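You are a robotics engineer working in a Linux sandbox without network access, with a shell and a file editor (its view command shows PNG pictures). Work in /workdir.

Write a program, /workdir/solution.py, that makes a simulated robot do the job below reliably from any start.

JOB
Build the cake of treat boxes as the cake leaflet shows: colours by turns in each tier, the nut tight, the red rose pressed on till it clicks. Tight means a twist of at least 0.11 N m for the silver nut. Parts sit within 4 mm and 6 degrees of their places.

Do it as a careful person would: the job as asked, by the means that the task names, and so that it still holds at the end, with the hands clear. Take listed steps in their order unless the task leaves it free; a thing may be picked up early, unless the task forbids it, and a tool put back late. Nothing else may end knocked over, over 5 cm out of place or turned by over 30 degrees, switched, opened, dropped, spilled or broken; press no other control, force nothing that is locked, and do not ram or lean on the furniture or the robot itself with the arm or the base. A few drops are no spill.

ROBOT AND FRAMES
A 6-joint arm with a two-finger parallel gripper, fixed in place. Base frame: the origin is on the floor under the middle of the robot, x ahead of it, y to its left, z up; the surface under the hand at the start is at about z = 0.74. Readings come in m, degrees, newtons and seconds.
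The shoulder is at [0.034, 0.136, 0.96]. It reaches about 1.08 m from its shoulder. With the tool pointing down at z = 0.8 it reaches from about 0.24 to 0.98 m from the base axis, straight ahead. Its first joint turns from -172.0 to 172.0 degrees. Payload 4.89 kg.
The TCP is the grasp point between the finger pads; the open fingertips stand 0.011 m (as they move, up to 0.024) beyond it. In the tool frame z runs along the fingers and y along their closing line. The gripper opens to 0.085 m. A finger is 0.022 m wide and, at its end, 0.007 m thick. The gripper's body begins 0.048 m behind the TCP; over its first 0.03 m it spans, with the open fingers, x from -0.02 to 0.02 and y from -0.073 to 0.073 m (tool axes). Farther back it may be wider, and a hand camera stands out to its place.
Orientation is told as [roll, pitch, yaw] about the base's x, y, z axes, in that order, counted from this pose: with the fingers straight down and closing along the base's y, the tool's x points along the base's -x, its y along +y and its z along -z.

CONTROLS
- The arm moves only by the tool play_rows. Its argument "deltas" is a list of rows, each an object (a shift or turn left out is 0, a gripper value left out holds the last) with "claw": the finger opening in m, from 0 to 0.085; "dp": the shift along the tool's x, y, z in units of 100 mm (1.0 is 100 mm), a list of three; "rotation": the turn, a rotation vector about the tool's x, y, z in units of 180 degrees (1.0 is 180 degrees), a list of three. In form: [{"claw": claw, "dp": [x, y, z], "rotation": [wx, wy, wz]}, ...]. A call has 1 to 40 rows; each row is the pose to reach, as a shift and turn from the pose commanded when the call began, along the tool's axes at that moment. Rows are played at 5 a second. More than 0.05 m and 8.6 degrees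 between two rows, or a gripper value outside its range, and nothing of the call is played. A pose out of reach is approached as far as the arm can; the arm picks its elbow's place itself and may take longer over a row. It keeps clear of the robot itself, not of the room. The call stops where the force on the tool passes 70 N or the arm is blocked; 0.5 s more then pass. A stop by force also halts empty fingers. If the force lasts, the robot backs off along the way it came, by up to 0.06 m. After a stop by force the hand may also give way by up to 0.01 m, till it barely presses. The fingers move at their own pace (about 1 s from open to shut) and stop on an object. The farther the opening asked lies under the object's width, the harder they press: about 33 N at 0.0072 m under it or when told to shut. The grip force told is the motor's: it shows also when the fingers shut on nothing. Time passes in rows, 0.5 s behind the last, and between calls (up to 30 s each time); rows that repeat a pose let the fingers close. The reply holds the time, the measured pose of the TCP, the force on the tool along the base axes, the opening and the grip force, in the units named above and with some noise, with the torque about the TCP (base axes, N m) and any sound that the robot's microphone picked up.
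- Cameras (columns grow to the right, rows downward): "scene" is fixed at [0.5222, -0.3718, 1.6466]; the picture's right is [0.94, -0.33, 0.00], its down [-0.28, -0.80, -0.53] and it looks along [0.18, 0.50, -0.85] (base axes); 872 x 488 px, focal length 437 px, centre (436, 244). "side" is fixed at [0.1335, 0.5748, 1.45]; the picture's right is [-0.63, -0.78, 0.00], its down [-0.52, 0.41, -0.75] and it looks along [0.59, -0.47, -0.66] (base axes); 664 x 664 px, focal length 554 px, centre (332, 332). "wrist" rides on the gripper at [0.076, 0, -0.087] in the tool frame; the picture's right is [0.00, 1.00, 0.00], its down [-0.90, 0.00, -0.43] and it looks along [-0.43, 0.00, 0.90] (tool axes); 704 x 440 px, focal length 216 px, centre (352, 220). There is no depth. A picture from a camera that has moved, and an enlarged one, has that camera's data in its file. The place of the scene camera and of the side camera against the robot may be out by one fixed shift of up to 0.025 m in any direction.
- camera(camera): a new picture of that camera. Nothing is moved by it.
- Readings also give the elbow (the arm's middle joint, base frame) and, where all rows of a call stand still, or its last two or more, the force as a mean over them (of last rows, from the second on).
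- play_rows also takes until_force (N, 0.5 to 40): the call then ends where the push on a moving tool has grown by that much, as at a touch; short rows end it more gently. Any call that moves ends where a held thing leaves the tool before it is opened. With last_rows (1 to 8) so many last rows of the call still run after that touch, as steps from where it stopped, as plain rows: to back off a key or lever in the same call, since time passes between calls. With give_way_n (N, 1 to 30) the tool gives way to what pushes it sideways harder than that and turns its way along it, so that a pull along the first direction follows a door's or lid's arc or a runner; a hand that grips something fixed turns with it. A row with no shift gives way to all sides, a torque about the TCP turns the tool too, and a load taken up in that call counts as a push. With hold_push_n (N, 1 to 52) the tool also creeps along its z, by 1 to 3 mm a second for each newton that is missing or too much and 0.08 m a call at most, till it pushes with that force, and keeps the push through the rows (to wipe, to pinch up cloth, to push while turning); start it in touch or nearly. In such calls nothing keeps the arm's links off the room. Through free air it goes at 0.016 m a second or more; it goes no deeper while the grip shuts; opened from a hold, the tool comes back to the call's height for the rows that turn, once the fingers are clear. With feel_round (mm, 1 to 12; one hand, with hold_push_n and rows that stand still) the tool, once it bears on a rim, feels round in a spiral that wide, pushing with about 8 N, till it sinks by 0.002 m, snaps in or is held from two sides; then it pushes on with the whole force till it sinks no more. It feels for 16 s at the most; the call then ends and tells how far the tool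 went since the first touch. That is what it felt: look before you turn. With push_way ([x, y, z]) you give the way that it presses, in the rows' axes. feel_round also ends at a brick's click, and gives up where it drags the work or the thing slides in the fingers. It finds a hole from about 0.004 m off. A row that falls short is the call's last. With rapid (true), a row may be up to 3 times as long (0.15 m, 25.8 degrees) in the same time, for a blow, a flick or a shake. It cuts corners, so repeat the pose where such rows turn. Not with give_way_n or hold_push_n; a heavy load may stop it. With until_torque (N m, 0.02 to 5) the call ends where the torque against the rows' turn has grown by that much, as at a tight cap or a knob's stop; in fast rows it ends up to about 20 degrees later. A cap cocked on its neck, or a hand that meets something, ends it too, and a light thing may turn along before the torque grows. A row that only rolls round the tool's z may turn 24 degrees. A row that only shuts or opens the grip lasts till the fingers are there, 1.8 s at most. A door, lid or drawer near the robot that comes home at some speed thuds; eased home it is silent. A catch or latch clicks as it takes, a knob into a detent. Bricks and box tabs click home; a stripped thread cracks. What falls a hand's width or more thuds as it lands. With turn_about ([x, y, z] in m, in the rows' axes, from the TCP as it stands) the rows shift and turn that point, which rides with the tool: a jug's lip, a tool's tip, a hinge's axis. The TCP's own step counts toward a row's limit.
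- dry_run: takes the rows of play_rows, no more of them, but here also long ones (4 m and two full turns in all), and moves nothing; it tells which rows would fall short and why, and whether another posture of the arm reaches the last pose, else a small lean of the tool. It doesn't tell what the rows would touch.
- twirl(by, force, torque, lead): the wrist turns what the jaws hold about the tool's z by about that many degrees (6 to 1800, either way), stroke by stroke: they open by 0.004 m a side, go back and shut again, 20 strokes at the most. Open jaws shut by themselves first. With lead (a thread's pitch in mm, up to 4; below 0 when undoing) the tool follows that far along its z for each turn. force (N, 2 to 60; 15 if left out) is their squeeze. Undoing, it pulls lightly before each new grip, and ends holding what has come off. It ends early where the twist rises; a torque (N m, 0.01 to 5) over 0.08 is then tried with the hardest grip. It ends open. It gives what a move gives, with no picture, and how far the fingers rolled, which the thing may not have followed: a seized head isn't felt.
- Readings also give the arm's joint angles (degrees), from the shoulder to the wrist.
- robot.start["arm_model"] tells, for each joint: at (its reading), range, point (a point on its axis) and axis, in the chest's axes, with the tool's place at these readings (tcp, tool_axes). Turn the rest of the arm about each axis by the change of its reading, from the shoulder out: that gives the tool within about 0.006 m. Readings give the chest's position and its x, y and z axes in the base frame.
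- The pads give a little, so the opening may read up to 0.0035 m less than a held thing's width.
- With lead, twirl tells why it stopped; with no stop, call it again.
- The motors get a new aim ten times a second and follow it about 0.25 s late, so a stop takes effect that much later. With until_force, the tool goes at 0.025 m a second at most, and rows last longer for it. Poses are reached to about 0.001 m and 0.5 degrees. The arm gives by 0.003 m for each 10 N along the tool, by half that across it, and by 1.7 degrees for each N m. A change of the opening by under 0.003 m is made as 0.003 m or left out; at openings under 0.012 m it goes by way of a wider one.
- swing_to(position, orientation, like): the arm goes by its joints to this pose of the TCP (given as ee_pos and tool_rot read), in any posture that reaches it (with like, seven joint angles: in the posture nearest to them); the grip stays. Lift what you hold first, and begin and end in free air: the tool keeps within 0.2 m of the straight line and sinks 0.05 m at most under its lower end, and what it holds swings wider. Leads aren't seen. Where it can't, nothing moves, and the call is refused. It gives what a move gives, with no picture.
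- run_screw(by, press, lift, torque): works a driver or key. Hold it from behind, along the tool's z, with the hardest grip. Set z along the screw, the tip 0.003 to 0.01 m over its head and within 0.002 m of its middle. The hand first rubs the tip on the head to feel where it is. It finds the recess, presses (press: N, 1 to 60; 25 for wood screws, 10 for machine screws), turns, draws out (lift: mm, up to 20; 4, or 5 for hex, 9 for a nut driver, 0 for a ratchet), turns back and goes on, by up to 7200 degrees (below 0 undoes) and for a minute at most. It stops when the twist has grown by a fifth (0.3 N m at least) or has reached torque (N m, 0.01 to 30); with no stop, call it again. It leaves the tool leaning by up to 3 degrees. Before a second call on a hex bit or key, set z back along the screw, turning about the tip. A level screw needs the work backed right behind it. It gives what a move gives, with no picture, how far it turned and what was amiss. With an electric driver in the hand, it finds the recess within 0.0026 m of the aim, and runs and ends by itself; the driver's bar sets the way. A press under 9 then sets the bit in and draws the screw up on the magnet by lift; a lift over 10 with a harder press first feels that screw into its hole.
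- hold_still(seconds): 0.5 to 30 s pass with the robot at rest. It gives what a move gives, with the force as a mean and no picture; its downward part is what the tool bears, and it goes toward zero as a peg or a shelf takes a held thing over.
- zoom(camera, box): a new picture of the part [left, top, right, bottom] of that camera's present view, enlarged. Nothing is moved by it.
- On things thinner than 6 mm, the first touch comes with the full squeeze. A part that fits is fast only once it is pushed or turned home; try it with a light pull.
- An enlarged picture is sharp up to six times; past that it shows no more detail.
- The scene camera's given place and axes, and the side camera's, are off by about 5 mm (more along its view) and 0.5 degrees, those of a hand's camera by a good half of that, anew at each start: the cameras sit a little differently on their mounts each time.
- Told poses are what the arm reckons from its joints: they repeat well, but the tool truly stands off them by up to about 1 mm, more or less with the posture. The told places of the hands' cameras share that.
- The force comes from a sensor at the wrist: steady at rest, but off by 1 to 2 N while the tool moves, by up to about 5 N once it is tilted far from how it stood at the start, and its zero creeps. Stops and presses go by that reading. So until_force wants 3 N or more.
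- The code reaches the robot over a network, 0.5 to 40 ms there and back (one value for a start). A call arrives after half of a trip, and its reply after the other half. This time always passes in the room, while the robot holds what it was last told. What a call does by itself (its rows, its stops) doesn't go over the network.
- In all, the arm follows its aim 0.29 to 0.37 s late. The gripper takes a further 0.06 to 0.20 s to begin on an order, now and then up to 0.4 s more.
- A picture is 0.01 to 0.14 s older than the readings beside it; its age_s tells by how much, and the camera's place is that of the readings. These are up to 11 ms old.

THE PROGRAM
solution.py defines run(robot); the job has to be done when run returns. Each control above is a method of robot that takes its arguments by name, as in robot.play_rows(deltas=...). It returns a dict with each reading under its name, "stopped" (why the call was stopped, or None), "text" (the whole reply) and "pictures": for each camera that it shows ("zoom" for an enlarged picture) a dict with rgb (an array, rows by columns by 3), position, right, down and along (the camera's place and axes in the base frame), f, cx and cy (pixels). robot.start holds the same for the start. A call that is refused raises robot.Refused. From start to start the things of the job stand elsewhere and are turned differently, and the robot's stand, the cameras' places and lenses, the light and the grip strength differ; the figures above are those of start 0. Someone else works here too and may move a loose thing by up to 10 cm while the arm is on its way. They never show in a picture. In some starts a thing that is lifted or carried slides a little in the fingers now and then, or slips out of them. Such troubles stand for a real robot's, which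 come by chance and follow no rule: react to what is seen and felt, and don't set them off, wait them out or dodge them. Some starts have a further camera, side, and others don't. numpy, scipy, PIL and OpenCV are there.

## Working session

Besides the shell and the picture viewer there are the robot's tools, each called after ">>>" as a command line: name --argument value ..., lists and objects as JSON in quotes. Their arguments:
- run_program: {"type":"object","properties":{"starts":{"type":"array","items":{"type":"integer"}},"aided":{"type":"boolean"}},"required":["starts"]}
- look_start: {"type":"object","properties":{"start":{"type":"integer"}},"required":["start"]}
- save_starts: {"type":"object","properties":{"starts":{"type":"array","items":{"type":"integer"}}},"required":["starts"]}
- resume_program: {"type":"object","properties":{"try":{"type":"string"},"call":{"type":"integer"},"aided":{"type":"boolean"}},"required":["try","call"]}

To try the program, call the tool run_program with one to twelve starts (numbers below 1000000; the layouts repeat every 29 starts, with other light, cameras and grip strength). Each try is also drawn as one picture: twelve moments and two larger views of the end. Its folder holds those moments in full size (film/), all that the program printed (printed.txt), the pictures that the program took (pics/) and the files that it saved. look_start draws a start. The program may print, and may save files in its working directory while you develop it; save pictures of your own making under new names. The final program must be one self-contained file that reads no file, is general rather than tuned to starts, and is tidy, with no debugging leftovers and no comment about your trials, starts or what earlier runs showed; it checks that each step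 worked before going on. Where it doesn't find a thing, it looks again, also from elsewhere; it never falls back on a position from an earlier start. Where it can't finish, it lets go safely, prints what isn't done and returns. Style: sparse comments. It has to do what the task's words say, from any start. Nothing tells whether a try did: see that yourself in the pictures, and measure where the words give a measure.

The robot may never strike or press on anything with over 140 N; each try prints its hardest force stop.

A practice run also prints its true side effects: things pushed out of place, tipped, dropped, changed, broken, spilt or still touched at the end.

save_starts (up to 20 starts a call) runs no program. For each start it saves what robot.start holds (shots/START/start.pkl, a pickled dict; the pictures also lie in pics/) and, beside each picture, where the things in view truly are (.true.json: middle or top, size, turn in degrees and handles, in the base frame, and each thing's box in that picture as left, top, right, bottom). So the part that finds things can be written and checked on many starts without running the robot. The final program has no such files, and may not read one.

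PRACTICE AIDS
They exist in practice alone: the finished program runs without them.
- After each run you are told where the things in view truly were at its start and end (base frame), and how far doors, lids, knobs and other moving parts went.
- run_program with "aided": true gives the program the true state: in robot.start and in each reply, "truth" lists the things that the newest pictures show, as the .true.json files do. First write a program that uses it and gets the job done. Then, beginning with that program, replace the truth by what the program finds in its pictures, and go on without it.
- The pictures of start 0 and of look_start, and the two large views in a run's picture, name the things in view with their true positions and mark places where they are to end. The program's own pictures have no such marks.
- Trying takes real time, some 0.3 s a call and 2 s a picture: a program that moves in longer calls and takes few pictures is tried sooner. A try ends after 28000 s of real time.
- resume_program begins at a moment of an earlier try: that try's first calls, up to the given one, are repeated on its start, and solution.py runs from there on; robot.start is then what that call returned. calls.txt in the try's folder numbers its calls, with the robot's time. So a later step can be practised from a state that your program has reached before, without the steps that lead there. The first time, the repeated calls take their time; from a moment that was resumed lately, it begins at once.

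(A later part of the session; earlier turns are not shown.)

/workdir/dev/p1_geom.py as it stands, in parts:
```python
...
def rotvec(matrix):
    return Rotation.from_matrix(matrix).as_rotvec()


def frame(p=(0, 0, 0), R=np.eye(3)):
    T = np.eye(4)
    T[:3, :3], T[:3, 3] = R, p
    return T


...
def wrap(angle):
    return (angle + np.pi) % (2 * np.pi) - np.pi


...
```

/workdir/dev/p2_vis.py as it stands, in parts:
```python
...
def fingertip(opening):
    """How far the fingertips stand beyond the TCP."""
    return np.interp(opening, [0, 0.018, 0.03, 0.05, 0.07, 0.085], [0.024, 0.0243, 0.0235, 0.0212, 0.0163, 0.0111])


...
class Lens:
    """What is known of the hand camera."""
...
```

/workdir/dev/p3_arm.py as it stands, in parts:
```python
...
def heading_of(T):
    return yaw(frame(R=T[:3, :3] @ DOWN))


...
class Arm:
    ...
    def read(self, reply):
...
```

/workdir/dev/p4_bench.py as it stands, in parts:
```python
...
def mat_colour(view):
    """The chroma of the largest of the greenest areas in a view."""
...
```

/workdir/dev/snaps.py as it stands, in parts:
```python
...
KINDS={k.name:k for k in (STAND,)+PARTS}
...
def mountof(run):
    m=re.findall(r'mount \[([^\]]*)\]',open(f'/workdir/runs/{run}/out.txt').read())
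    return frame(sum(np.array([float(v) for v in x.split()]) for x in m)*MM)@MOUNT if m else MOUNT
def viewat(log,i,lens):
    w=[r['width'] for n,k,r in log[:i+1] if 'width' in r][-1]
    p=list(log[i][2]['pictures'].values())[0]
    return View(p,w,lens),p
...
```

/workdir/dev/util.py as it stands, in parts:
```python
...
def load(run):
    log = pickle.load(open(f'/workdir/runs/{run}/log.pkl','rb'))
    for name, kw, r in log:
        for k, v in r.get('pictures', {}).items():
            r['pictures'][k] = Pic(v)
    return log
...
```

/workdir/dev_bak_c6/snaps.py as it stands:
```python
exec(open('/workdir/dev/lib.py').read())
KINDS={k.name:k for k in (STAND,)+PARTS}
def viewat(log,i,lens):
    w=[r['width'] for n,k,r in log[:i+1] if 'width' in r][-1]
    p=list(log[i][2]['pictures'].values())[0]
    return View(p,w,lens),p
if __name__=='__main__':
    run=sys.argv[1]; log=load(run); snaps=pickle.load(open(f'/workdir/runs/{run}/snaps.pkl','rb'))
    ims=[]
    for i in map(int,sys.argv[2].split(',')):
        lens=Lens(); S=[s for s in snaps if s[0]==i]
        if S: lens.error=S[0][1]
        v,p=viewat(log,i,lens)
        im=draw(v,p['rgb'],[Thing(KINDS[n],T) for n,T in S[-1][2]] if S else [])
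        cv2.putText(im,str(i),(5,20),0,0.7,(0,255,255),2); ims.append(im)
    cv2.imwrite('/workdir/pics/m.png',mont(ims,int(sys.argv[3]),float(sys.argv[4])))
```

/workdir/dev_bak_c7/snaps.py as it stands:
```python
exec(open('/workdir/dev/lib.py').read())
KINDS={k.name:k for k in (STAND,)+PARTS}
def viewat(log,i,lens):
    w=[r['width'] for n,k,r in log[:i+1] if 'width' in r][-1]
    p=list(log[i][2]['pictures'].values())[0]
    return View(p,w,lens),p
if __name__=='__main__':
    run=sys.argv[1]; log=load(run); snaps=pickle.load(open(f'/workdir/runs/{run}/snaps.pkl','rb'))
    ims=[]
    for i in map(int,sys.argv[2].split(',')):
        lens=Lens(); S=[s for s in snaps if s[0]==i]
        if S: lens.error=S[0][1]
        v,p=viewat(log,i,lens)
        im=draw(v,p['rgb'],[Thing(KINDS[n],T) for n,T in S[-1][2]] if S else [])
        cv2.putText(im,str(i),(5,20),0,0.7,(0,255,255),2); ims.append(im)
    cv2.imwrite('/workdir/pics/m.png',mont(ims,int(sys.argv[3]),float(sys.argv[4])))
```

View /workdir/pics/m2.png

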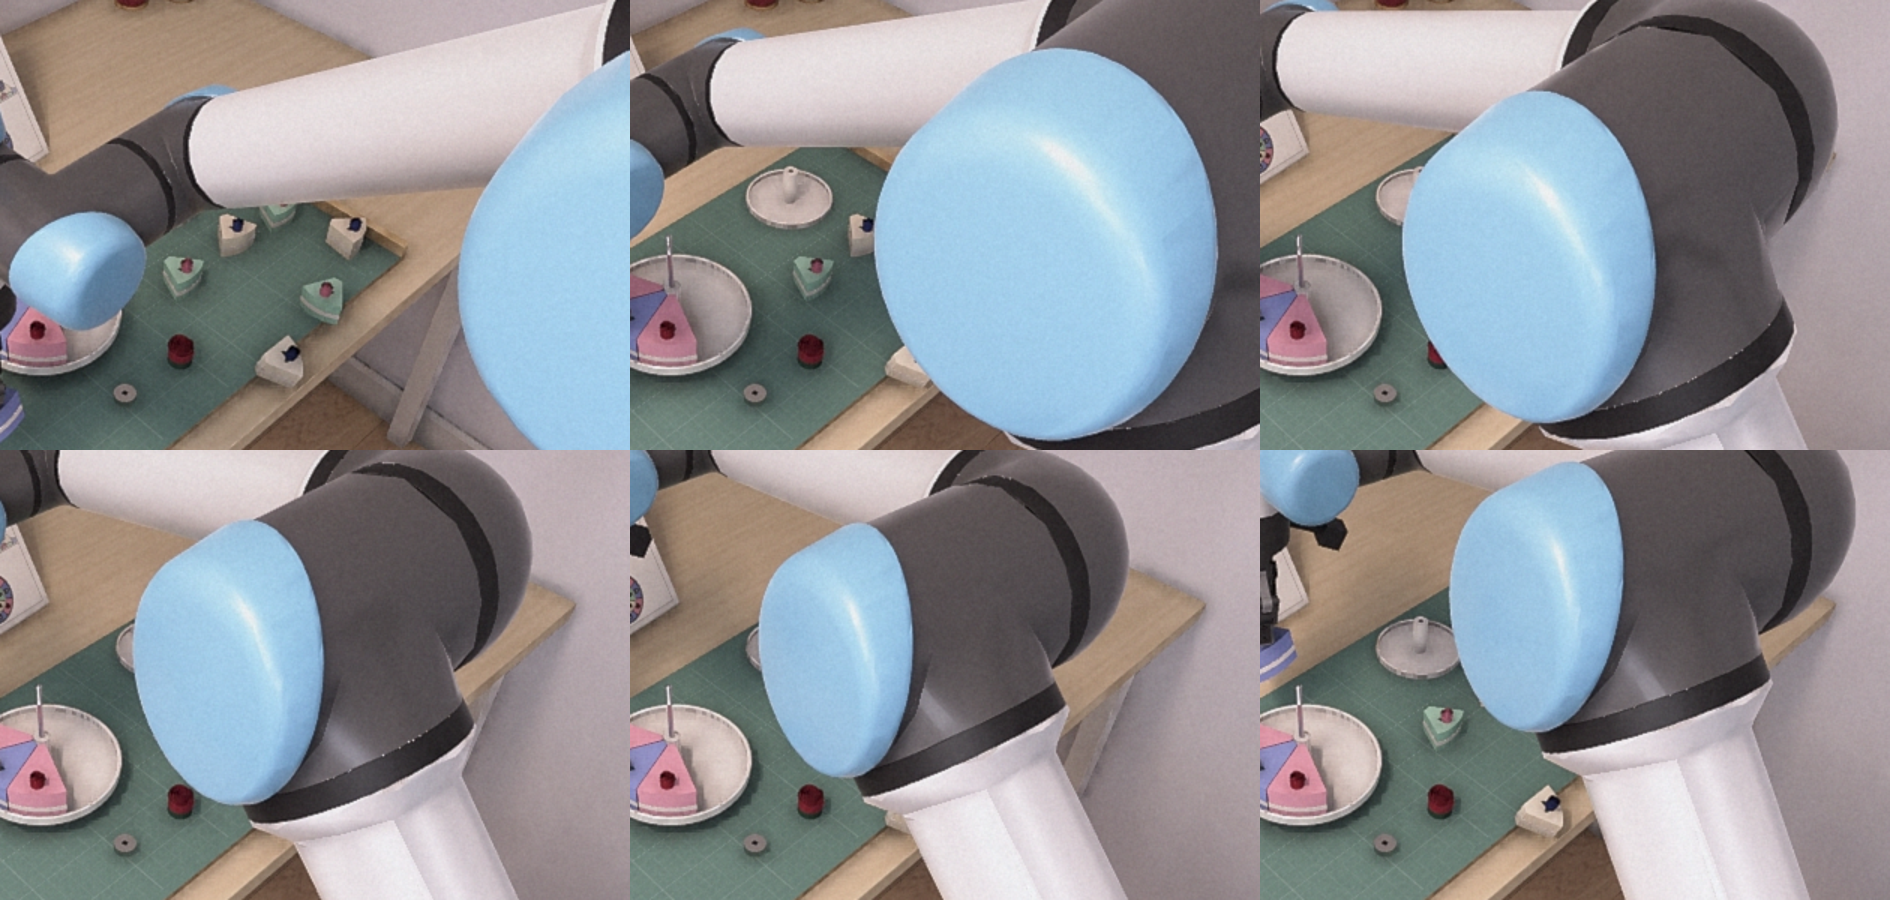

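View /workdir/pics/m.png

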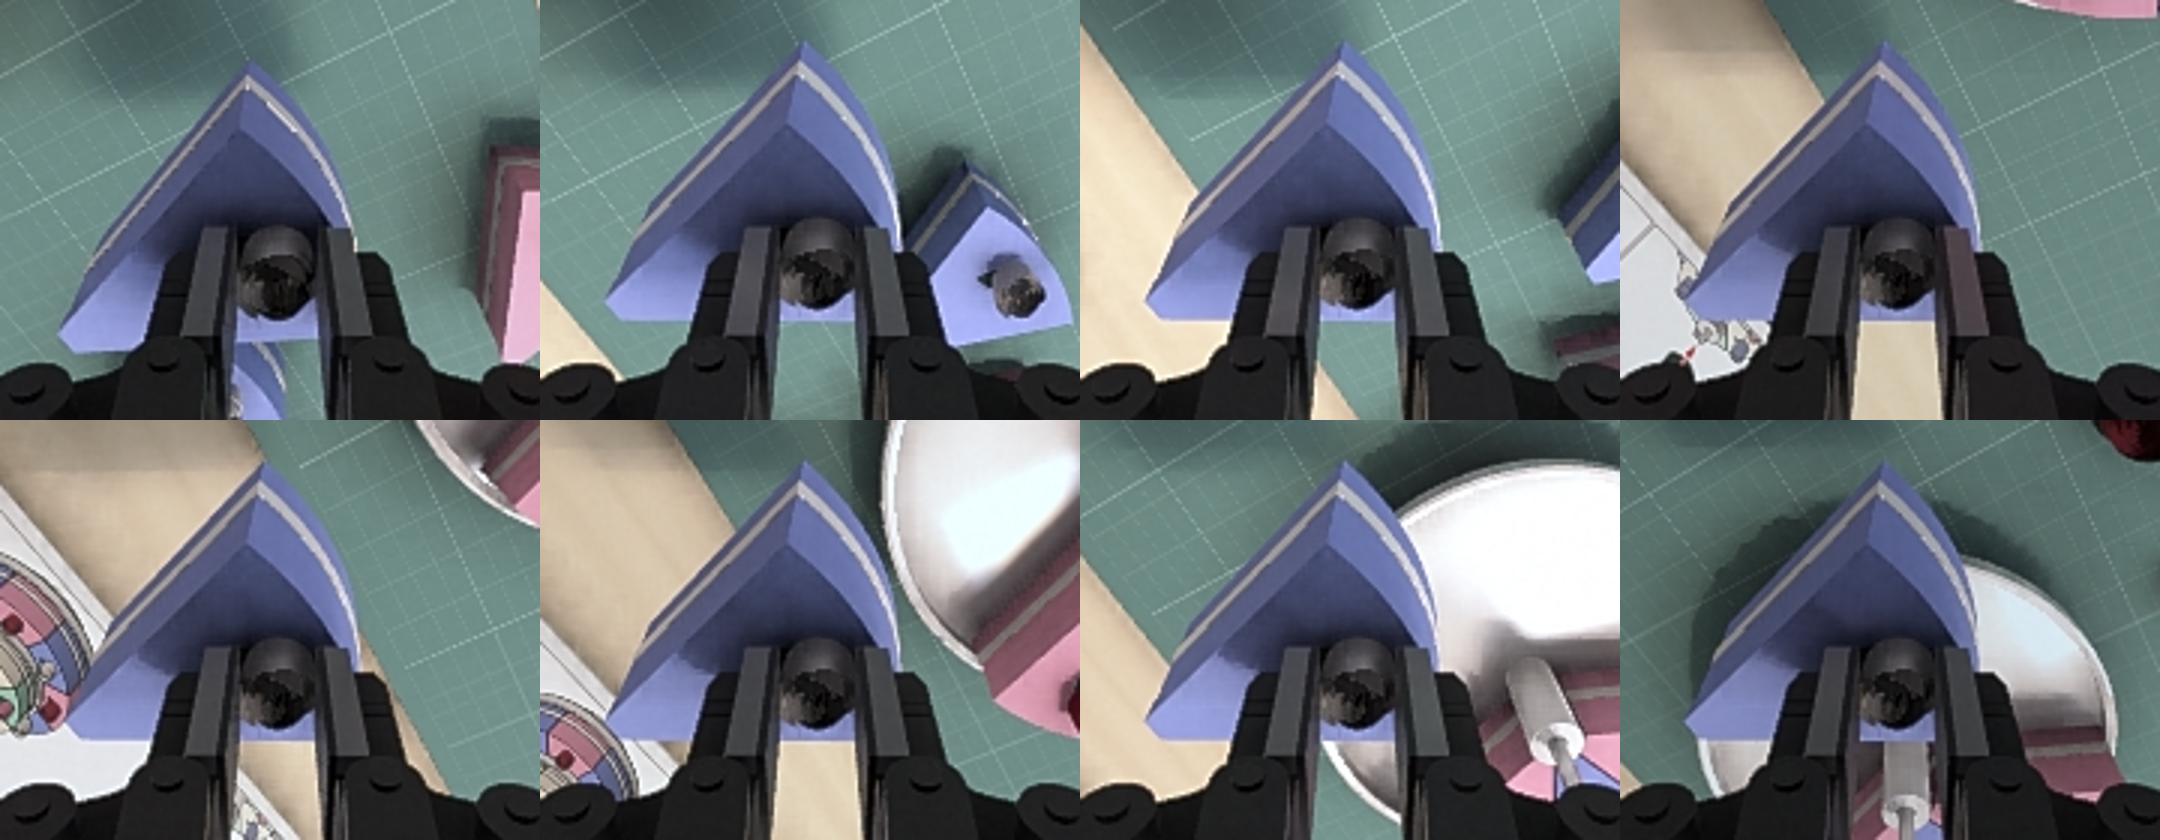

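```bash
cd /workdir && cat dev/lib.py; echo ------; cat dev/t_insp.py; echo ------; cat dev/t_insp3.py; echo -----; cat dev/t_137f.py; echo ----; cat dev/snaps.py; ls runs | tr '\n' ' '
```

```text
import sys; sys.path.insert(0,'/workdir/dev')
from util import *
for _f in ('p1_geom','p2_vis','p3_arm','p4_bench','p5_build'):
    exec(compile(open(f'/workdir/dev/{_f}.py').read(), _f, 'exec'))
np.set_printoptions(precision=2, suppress=True, linewidth=200)
def draw(view, rgb, things, scale=1, others=True, col=(0,255,0)):
    im = cv2.resize(np.ascontiguousarray(rgb[..., ::-1]), None, fx=scale, fy=scale, interpolation=cv2.INTER_CUBIC)
    for t in things:
        pts, w, uv, n = seen_edges(t.kind, t.pose, view, [o for o in things if o is not t] if others else ())
        for (u, v) in (uv + 0.5) * scale - 0.5:
            cv2.circle(im, (int(u*16), int(v*16)), 10, col, -1, cv2.LINE_AA, 4)
    return im
------
exec(open('/workdir/dev/snaps.py').read().split("if __name__")[0])
def camof(p): return frame(p['position'],rot(rotvec(np.array([p['right'],p['down'],p['along']]).T)))
seqs=[]
for f in sorted(glob.glob('/workdir/runs/0[2-9]*_start*/snaps.pkl')):
    run=f.split('/')[-2]
    if int(run[:3])<22: continue
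    try: log=load(run); snaps=pickle.load(open(f,'rb')); txt=open(f'/workdir/runs/{run}/out.txt').read()
    except Exception as e: continue
    mount=mountof(run); cur=None
    for m in re.finditer(r'\[(\d+) \d+s\] (gripped|inspect|down)(.*)',txt):
        i=int(m.group(1))
        if m.group(2)=='gripped': cur=dict(run=run,items=[],downs=[]); seqs.append(cur)
        elif cur is None: pass
        elif m.group(2)=='down': cur['downs'].append(float(m.group(3).split()[0]))
        else:
            S=[s for s in snaps if s[0]==i][0]; p=list(log[i][2]['pictures'].values())[0]
            n,T=S[2][0]; cur['kind']=n; cur['error']=S[1]; cur['mount']=mount
            cur['items'].append((i,inv(camof(p)@inv(mount))@T,float(m.group(3).split()[-1])))
seqs=[s for s in seqs if s['items']]
pickle.dump(seqs,open('/workdir/dev/seqs.pkl','wb')); print(len(seqs))
------
exec(open('/workdir/dev/snaps.py').read().split("if __name__")[0])
seqs=pickle.load(open('/workdir/dev/seqs.pkl','rb'))
by=collections.defaultdict(list); S={}; byrun=collections.defaultdict(list)
for s in seqs:
    kind=KINDS[s['kind']]
    if len(s['items'])<2: continue
    if s['run'] not in S: S[s['run']]=pickle.load(open(f"/workdir/runs/{s['run']}/snaps.pkl",'rb'))
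    H0,H1=s['items'][0][1],s['items'][1][1]
    T=[x for x in S[s['run']] if x[0]==s['items'][1][0]][0][2][0][1]
    turn=int(round(wrap(heading_of(inv(H0))-np.pi)/DEG/20))*20
    if kind.orbit:
        r=rotvec(H1[:3,:3]@H0[:3,:3].T)/DEG
        if not s['downs']: continue
        key=(kind.name[:5],int(round(yaw(T)/DEG/15))*15%360)
    else:
        r=np.cross(H0[:3,2],H1[:3,2])/DEG; key=(kind.name,0)
    by[key].append((turn,norm(r),s['run'][-3:].strip('rt'),r))
    if norm(r)>1.2: byrun[s['run']].append((key,turn,r.round(1).tolist()))
for k in sorted(by):
    print(k,len(by[k]),dict(collections.Counter(x[0] for x in by[k])) if k[0] in('large','small') else '','moved:',[(x[2],x[0],round(float(x[1]),1)) for x in by[k] if x[1]>1.2])
print(len(S),'runs')
for r in byrun: print(r,byrun[r])
-----
exec(open('/workdir/dev/lib.py').read())
def told(r): return frame(r['ee_pos'],Rotation.from_euler('xyz',r['tool_rot'],degrees=True).as_matrix()@DOWN)
def camof(p): return frame(p['position'],rot(rotvec(np.array([p['right'],p['down'],p['along']]).T)))
runs={}
for f in sorted(glob.glob('/workdir/runs/0[1-9]*_start*/log.pkl')): runs[int(f.split('start')[1].split('/')[0])]=f.split('/')[-2]
res=[];data={}
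for k,run in sorted(runs.items()):
    log=load(run); prev=told(log[0][2]); A=[];b=[]
    for i,(n,kw,r) in enumerate(log[1:],1):
        if 'ee_pos' in r: prev=told(r)
        if n in('zoom','camera'):
            p=list(r['pictures'].values())[0]; tool=camof(p)@inv(MOUNT)
            A.append(prev[:3,:3]); b.append((tool-prev)[:3,3]/MM)
    if len(A)<30: continue
    data[k]=(np.array(A),np.array(b))
pickle.dump(data,open('/workdir/dev/mounts.pkl','wb'))
for z in (0,-0.43):
  res=[]
  for k,(A,b) in data.items():
    x=np.linalg.lstsq(np.vstack([np.c_[R,np.eye(3)] for R in A]),b.ravel(),rcond=None)[0]
    x8=np.linalg.lstsq(np.vstack([np.c_[R,X,Y] for R in A[1:9]]),(b[1:9]-z*Z).ravel(),rcond=None)[0]
    res.append([k,*(x8[:3]-x[:3]),*(b-A@x8[:3]).std(0),*b.std(0)])
  res=np.array(res); print(z,res[:,1:].mean(0),res[:,1:].std(0),np.abs(res[:,1:]).max(0))
----
exec(open('/workdir/dev/lib.py').read())
KINDS={k.name:k for k in (STAND,)+PARTS}
import re
def mountof(run):
    m=re.findall(r'mount \[([^\]]*)\]',open(f'/workdir/runs/{run}/out.txt').read())
    return frame(sum(np.array([float(v) for v in x.split()]) for x in m)*MM)@MOUNT if m else MOUNT
def viewat(log,i,lens):
    w=[r['width'] for n,k,r in log[:i+1] if 'width' in r][-1]
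    p=list(log[i][2]['pictures'].values())[0]
    return View(p,w,lens),p
if __name__=='__main__':
    run=sys.argv[1]; log=load(run); snaps=pickle.load(open(f'/workdir/runs/{run}/snaps.pkl','rb'))
    ims=[]
    for i in map(int,sys.argv[2].split(',')):
        lens=Lens(); lens.mount=mountof(run); S=[s for s in snaps if s[0]==i]
        if S: lens.error=S[0][1]
        v,p=viewat(log,i,lens)
        im=draw(v,p['rgb'],[Thing(KINDS[n],T) for n,T in S[-1][2]] if S else [])
        cv2.putText(im,str(i),(5,20),0,0.7,(0,255,255),2); ims.append(im)
    cv2.imwrite('/workdir/pics/m.png',mont(ims,int(sys.argv[3]),float(sys.argv[4])))
002_start0 003_start0 004_start0 005_start11 005_start13 005_start14 005_start15 005_start17 005_start2 005_start6 005_start7 006_start0 007_start0 008_start0 009_start0 010_start0 011_start0 012_start0 013_start1 013_start2 013_start3 014_start11 014_start13 014_start14 014_start15 014_start4 014_start5 014_start6 014_start7 015_start10 015_start12 015_start16 015_start17 015_start18 015_start19 015_start8 015_start9 016_start29 016_start30 016_start31 016_start32 016_start33 016_start34 016_start35 016_start36 017_start37 017_start38 017_start39 017_start40 017_start41 017_start42 017_start43 017_start44 018_start42 019_start45 019_start46 019_start47 019_start48 019_start58 019_start59 019_start60 019_start61 020_start62 020_start63 020_start64 020_start65 020_start66 020_start67 021_start62 021_start63 021_start64 021_start65 021_start66 022_start68 022_start69 022_start70 022_start71 022_start72 022_start73 022_start88 022_start89 023_start71 024_start71 025_start71 026_start71 027_start70 028_start68 029_start68 029_start71 029_start74 029_start75 029_start76 029_start77 029_start87 029_start90 030_start87 031_start87 032_start20 032_start21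 032_start22 032_start23 032_start24 032_start25 032_start26 032_start27 032_start28 032_start49 033_start20 036_start20 036_start26 036_start49 041_start124 041_start125 041_start137 041_start143 041_start152 041_start163 041_start185 041_start190 041_start191 041_start193 042_start120 042_start123 042_start135 042_start137 042_start141 042_start144 042_start150 042_start177 042_start178 042_start192 043_start144 044_start144 
```

```bash
cd /workdir && export OMP_NUM_THREADS=1 OPENBLAS_NUM_THREADS=1 && cat > dev/t_insp4.py <<'EOF'
exec(open('/workdir/dev/snaps.py').read().split("if __name__")[0])
def camof(p): return frame(p['position'],rot(rotvec(np.array([p['right'],p['down'],p['along']]).T)))
seqs=[]
for f in sorted(glob.glob('/workdir/runs/0[2-9]*_start*/snaps.pkl')):
    run=f.split('/')[-2]
    if int(run[:3])<22: continue
    try: log=load(run); snaps=pickle.load(open(f,'rb')); txt=open(f'/workdir/runs/{run}/out.txt').read()
    except Exception as e: continue
    mount=mountof(run); cur=None
    try:
        lens=Lens(); lens.mount=mount
        first=[i for i,(n,k,r) in enumerate(log) if n=='camera'][0]
        mat=mat_colour(viewat(log,first,lens)[0])
    except Exception as e: print(run,e); continue
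    if int(run[:3]) in (23,24,25,26,27,28,30,31): continue
    for m in re.finditer(r'\[(\d+) \d+s\] (gripped|inspect|down)(.*)',txt):
        i=int(m.group(1))
        if m.group(2)=='gripped': cur=dict(run=run,items=[],downs=[],mat=mat,direct='True' in m.group(3)); seqs.append(cur)
        elif cur is None: pass
        elif m.group(2)=='down': cur['downs'].append(float(m.group(3).split()[0]))
        else:
            S=[s for s in snaps if s[0]==i][0]; p=list(log[i][2]['pictures'].values())[0]
            n,T=S[2][0]; cur['kind']=n; cur['error']=S[1]; cur['mount']=mount
            H=inv(camof(p)@inv(mount))@T
            a,b=[np.array([float(v) for v in x.split()]) for x in re.findall(r'\[([^\]]*)\]',m.group(3))]
            if not cur['items']: cur['H0']=H@inv(frame(a*MM,rot(b*DEG)))
            cur['items'].append((i,H,float(m.group(3).split()[-1])))
seqs=[s for s in seqs if s['items']]
pickle.dump(seqs,open('/workdir/dev/seqs.pkl','wb')); print(len(seqs))
EOF
time python3 dev/t_insp4.py
cat > dev/t_insp5.py <<'EOF'
exec(open('/workdir/dev/snaps.py').read().split("if __name__")[0])
seqs=pickle.load(open('/workdir/dev/seqs.pkl','rb'))
st=collections.defaultdict(list)
for s in seqs:
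    kind=KINDS[s['kind']]
    if not s['direct']: continue
    prev=s['H0']
    for k,(i,H,sc) in enumerate(s['items']):
        pads=(fingertip(kind.width)-6*MM)*Z
        D=frame(-pads)@H@inv(prev)@frame(pads)
        axis=H[:3,2]; t=(pads[2]-H[2,3])/axis[2]; c=H[:3,3]+t*axis
        st[(kind.name[:5] if kind.orbit else kind.name,min(k,1))].append([*(D[:3,3]/MM),*(rotvec(D[:3,:3])/DEG),c[1]/MM,np.arcsin(axis[1])/DEG])
        prev=H
for k in sorted(st):
    a=np.array(st[k]); print(k,len(a)); print('  med',np.median(a,0)); print('  p90',np.percentile(np.abs(a),90,axis=0)); print('  p99',np.percentile(np.abs(a),99,axis=0)); print('  max',np.abs(a).max(0))
EOF
python3 dev/t_insp5.py
```

```text
727
('column', 0) 39
  med [-0.01  0.27  0.22 -0.1  -0.17  0.04  0.25 -0.1 ]
  p90 [0.35 0.59 0.43 0.43 0.28 0.5  0.55 0.5 ]
  p99 [0.41 0.85 0.53 0.61 0.35 0.57 0.87 0.65]
  max [0.42 0.92 0.54 0.64 0.36 0.58 0.94 0.65]
('column', 1) 39
  med [-0.09 -0.01  0.13  0.03  0.06 -0.03  0.22 -0.07]
  p90 [0.17 0.05 0.25 0.18 0.17 0.17 0.52 0.41]
  p99 [0.61 0.08 0.72 0.19 0.34 0.23 0.88 0.52]
  max [0.85 0.08 0.98 0.2  0.4  0.25 0.97 0.55]
('large', 0) 320
  med [-0.06  0.09  0.33  0.13 -0.04  0.03  0.09  0.14]
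  p90 [0.36 0.46 0.54 0.32 0.25 0.34 0.44 0.44]
  p99 [0.73 0.76 0.74 0.65 0.95 0.68 0.76 0.71]
  max [1.58 0.9  6.87 2.01 8.23 2.95 0.89 2.34]
('large', 1) 724
  med [-0.04  0.    0.06 -0.01  0.01  0.01  0.1   0.08]
  p90 [0.19 0.11 0.3  0.23 0.41 0.66 0.69 0.68]
  p99 [1.14 1.16 0.85 1.81 2.52 4.21 2.15 2.96]
  max [1.92 2.02 2.86 2.46 8.91 9.74 2.54 3.18]
('red rose', 0) 38
  med [-0.07  0.21  0.13 -0.15 -0.59  0.05  0.18 -0.17]
  p90 [0.39 0.71 0.34 1.17 1.29 0.43 0.75 1.03]
  p99 [0.48 1.06 0.38 2.07 1.51 0.79 1.08 2.05]
  max [0.48 1.15 0.38 2.19 1.51 0.89 1.13 2.1 ]
('red rose', 1) 38
  med [-0.06  0.01  0.06 -0.14 -0.23  0.03  0.15 -0.34]
  p90 [0.14 0.07 0.21 0.45 0.43 0.44 0.75 1.43]
  p99 [0.98 0.22 0.34 0.7  0.62 0.57 1.01 2.4 ]
  max [1.11 0.29 0.39 0.75 0.65 0.62 1.05 2.71]
('silver nut', 0) 38
  med [-0.09  0.22  0.08 -0.1   0.02 -0.01  0.22 -0.06]
  p90 [0.38 0.59 0.26 0.63 0.28 0.55 0.57 0.56]
  p99 [0.74 0.79 0.47 0.69 0.53 0.84 0.78 0.72]
  max [0.85 0.81 0.55 0.69 0.62 0.94 0.81 0.75]
('silver nut', 1) 38
  med [-0.05  0.01  0.08  0.03  0.02  0.03  0.21 -0.04]
  p90 [0.1  0.03 0.13 0.42 0.21 0.61 0.56 0.93]
  p99 [0.13 0.05 0.2  0.62 0.25 0.82 0.8  1.15]
  max [0.14 0.05 0.22 0.66 0.25 0.93 0.83 1.18]
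('small', 0) 228
  med [-0.1   0.25  0.29  0.    0.02  0.08  0.23 -0.02]
  p90 [0.42 0.57 0.52 0.45 0.25 0.46 0.54 0.53]
  p99 [0.67 0.93 0.69 0.76 0.51 0.94 0.94 0.76]
  max [0.72 0.96 0.99 1.06 1.26 4.62 0.97 0.83]
('small', 1) 462
  med [-0.03  0.01  0.04  0.    0.03  0.03  0.25  0.01]
  p90 [0.15 0.09 0.24 0.18 0.2  0.2  0.68 0.58]
  p99 [0.59 0.57 0.56 0.71 1.01 5.08 1.02 0.91]
  max [0.84 1.06 0.83 1.   3.08 7.87 1.25 1.02]
('small plate', 0) 38
  med [-0.17  0.27 -0.16  0.07  0.05  0.13  0.27  0.03]
  p90 [0.32 0.54 0.47 0.16 0.11 0.35 0.54 0.29]
  p99 [0.37 0.81 0.76 0.28 0.19 0.44 0.84 0.47]
  max [0.38 0.86 0.82 0.33 0.22 0.44 0.9  0.51]
('small plate', 1) 38
  med [ 0.02 -0.01 -0.02 -0.01  0.03  0.09  0.3   0.02]
  p90 [0.08 0.13 0.1  0.18 0.06 0.28 0.54 0.31]
  p99 [0.19 0.24 0.18 0.28 0.08 0.33 0.76 0.43]
  max [0.24 0.28 0.22 0.32 0.08 0.33 0.78 0.45]
real	0m2.484s
user	0m1.304s
sys	0m1.107s
```

```bash
cd /workdir && export OMP_NUM_THREADS=1 OPENBLAS_NUM_THREADS=1 && cat > dev/t_insp6.py <<'EOF'
exec(open('/workdir/dev/snaps.py').read().split("if __name__")[0])
seqs=pickle.load(open(sys.argv[1] if len(sys.argv)>1 else '/workdir/dev/seqs.pkl','rb'))
for s in seqs:
    kind=KINDS[s['kind']]
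    if not s['direct'] or not kind.orbit: continue
    prev=s['H0']; rows=[]; bad=False
    for k,(i,H,sc) in enumerate(s['items']):
        pads=(fingertip(kind.width)-6*MM)*Z
        D=frame(-pads)@H@inv(prev)@frame(pads)
        axis=H[:3,2]; t=(pads[2]-H[2,3])/axis[2]; c=H[:3,3]+t*axis
        r=rotvec(D[:3,:3])/DEG
        rows.append('%d:cy%.1f roll%.1f pitch%.1f spin%.1f s%.2f'%(i,c[1]/MM,np.arcsin(axis[1])/DEG,r[1],r[2],sc))
        bad|=abs(np.arcsin(axis[1])/DEG)>1.2 or abs(c[1])>1.3*MM
        prev=H
    turn=int(round(wrap(heading_of(inv(s['H0']))-np.pi)/DEG/20))*20
    if bad: print(s['run'],kind.name,turn,s['downs'],' | '.join(rows))
EOF
python3 dev/t_insp6.py
```

```text
022_start89 large pink box 60 [8.7, 3.1, 10.1] 155:cy-0.4 roll-0.6 pitch-1.2 spin0.1 s0.83 | 157:cy-1.8 roll-2.4 pitch-1.9 spin0.3 s0.88 | 160:cy-1.7 roll-2.6 pitch-0.5 spin-0.1 s0.95 | 162:cy-2.1 roll-3.1 pitch-0.7 spin-1.0 s0.86 | 166:cy-1.6 roll-3.0 pitch-0.4 spin-0.5 s0.89 | 168:cy-1.8 roll-2.9 pitch-0.3 spin0.6 s0.91 | 171:cy-1.6 roll-2.6 pitch-0.0 spin0.0 s0.93 | 174:cy-1.5 roll-2.3 pitch0.4 spin1.0 s0.91
029_start74 large blue box -40 [2.0, 1.5] 173:cy0.5 roll0.0 pitch-0.1 spin0.2 s1.01 | 175:cy0.5 roll-0.0 pitch-0.0 spin-0.1 s0.99 | 179:cy1.5 roll0.7 pitch-0.3 spin0.4 s0.98 | 181:cy0.5 roll-0.0 pitch0.4 spin-0.6 s0.98 | 185:cy1.3 roll1.0 pitch-0.5 spin0.4 s0.97
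036_start26 large blue box 60 [7.7, 7.7, 7.8] 103:cy0.1 roll-0.2 pitch-0.2 spin-0.0 s1.01 | 105:cy0.2 roll-2.1 pitch8.1 spin3.9 s0.89 | 108:cy0.2 roll-2.3 pitch0.0 spin-0.1 s0.92 | 110:cy0.2 roll-2.3 pitch0.1 spin-0.0 s0.92 | 113:cy0.2 roll-2.3 pitch-0.1 spin0.0 s0.92 | 115:cy0.2 roll-2.2 pitch0.1 spin-0.0 s0.92 | 118:cy0.2 roll-2.3 pitch-0.1 spin-0.0 s0.92 | 121:cy0.2 roll-2.2 pitch0.0 spin0.0 s0.92
041_start191 large blue box -40 [1.8] 176:cy0.8 roll-0.8 pitch0.1 spin0.3 s0.98 | 178:cy0.9 roll-0.2 pitch-0.3 spin0.1 s0.93 | 182:cy2.2 roll0.8 pitch-0.6 spin0.9 s0.97
041_start193 large blue box 60 [5.1, 0.7] 137:cy-0.0 roll0.2 pitch-0.1 spin0.1 s0.99 | 139:cy0.0 roll-2.0 pitch5.5 spin2.3 s0.91 | 143:cy-0.1 roll-1.4 pitch0.2 spin4.8 s0.95 | 145:cy-0.1 roll-1.1 pitch0.2 spin-0.0 s0.99 | 149:cy-0.1 roll-1.1 pitch0.0 spin0.0 s0.98
041_start193 large blue box -40 [1.2] 177:cy0.4 roll0.2 pitch-0.1 spin-0.1 s1.00 | 179:cy0.4 roll0.2 pitch0.1 spin-0.1 s0.99 | 183:cy1.3 roll1.4 pitch-0.8 spin0.7 s0.97
042_start135 large blue box -40 [1.7] 171:cy0.9 roll-0.0 pitch-0.1 spin0.4 s1.01 | 173:cy1.1 roll0.4 pitch-0.2 spin0.2 s0.95 | 177:cy2.0 roll1.0 pitch-0.4 spin0.8 s0.95
042_start137 large pink box 60 [2.6, 9.1, 8.6] 155:cy-0.2 roll-0.1 pitch0.2 spin0.0 s0.96 | 158:cy-2.0 roll-2.5 pitch-2.0 spin-0.1 s0.88 | 162:cy-2.1 roll-3.0 pitch-1.1 spin-1.2 s0.89 | 164:cy-2.5 roll-3.2 pitch-0.4 spin1.3 s0.87 | 167:cy-1.9 roll-2.8 pitch-0.3 spin-1.2 s0.94 | 169:cy-2.2 roll-3.0 pitch-0.2 spin1.0 s0.89 | 172:cy-1.7 roll-2.7 pitch-0.1 spin-1.1 s0.95 | 175:cy-1.5 roll-2.1 pitch0.2 spin0.8 s0.91
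042_start137 large pink box 60 [2.8, 7.9, 9.1] 205:cy-0.2 roll0.2 pitch0.0 spin-0.0 s0.94 | 207:cy-2.1 roll-2.1 pitch-2.0 spin-0.1 s0.87 | 211:cy-1.9 roll-2.7 pitch-1.2 spin-1.3 s0.90 | 213:cy-1.9 roll-2.5 pitch-0.4 spin0.1 s0.88 | 216:cy-1.8 roll-2.2 pitch-0.8 spin0.2 s0.93 | 218:cy-2.2 roll-2.4 pitch-0.5 spin1.1 s0.93 | 221:cy-1.6 roll-2.1 pitch-0.1 spin-0.8 s0.97 | 224:cy-1.5 roll-1.7 pitch0.5 spin0.8 s0.92
042_start137 large pink box 60 [2.6, 9.7, 9.2] 254:cy-0.2 roll0.4 pitch-0.4 spin-0.1 s0.93 | 256:cy-2.2 roll-2.0 pitch-2.0 spin-0.2 s0.87 | 260:cy-2.1 roll-2.8 pitch-1.2 spin-1.2 s0.91 | 262:cy-2.1 roll-2.7 pitch-0.5 spin0.1 s0.92 | 265:cy-1.9 roll-2.7 pitch1.3 spin-2.5 s0.90 | 267:cy-2.3 roll-3.1 pitch-0.1 spin1.1 s0.88 | 270:cy-1.7 roll-2.6 pitch-0.1 spin-1.1 s0.94 | 273:cy-1.7 roll-2.5 pitch-0.2 spin0.9 s0.93
042_start137 large pink box 60 [2.5, 7.7, 9.5] 303:cy-0.2 roll-0.1 pitch-0.0 spin-0.2 s0.93 | 305:cy-2.1 roll-2.3 pitch-2.0 spin-0.0 s0.87 | 309:cy-2.1 roll-2.9 pitch-1.0 spin-1.3 s0.86 | 311:cy-2.5 roll-3.1 pitch-0.5 spin1.2 s0.89 | 314:cy-2.0 roll-2.7 pitch-0.6 spin-0.9 s0.94 | 316:cy-2.4 roll-2.7 pitch-0.4 spin1.2 s0.92 | 319:cy-1.7 roll-2.3 pitch-0.5 spin-1.0 s0.93 | 322:cy-1.6 roll-1.8 pitch0.2 spin1.0 s0.91
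042_start137 large pink box 60 [2.5, 2.1, 1.8] 352:cy-0.2 roll0.0 pitch0.1 spin-0.0 s0.93 | 354:cy-2.1 roll-2.4 pitch-2.0 spin-0.1 s0.88 | 358:cy-2.0 roll-3.0 pitch-1.3 spin-1.2 s0.91 | 360:cy-2.0 roll-2.8 pitch-0.3 spin0.2 s0.92 | 364:cy-1.4 roll-2.6 pitch-0.3 spin-0.5 s0.96 | 366:cy-1.2 roll-2.1 pitch0.4 spin0.9 s0.96 | 370:cy-1.4 roll-2.5 pitch-0.6 spin-1.0 s0.97
042_start144 large blue box 60 [0.9] 103:cy0.1 roll-0.3 pitch-0.2 spin-0.0 s0.99 | 105:cy-0.1 roll-2.2 pitch8.9 spin3.5 s0.96 | 109:cy-0.1 roll-2.2 pitch0.1 spin0.0 s1.00
042_start177 large blue box 60 [0.5] 69:cy-0.2 roll-2.3 pitch8.2 spin3.0 s0.93 | 71:cy-0.3 roll-2.4 pitch0.1 spin-0.0 s0.95 | 75:cy-0.2 roll-2.3 pitch-0.2 spin0.1 s0.96
042_start178 large pink box 60 [8.3, 8.3, 1.5] 154:cy-0.1 roll0.2 pitch-0.1 spin-0.0 s0.94 | 157:cy-1.7 roll-1.9 pitch0.6 spin-5.0 s0.88 | 160:cy-1.8 roll-2.2 pitch-0.8 spin-1.1 s0.90 | 162:cy-2.0 roll-2.5 pitch-0.6 spin0.3 s0.92 | 165:cy-1.7 roll-2.1 pitch-0.0 spin-0.3 s0.95 | 167:cy-1.7 roll-2.0 pitch0.2 spin-0.0 s0.91 | 171:cy-1.4 roll-1.8 pitch0.0 spin-0.5 s0.96
```

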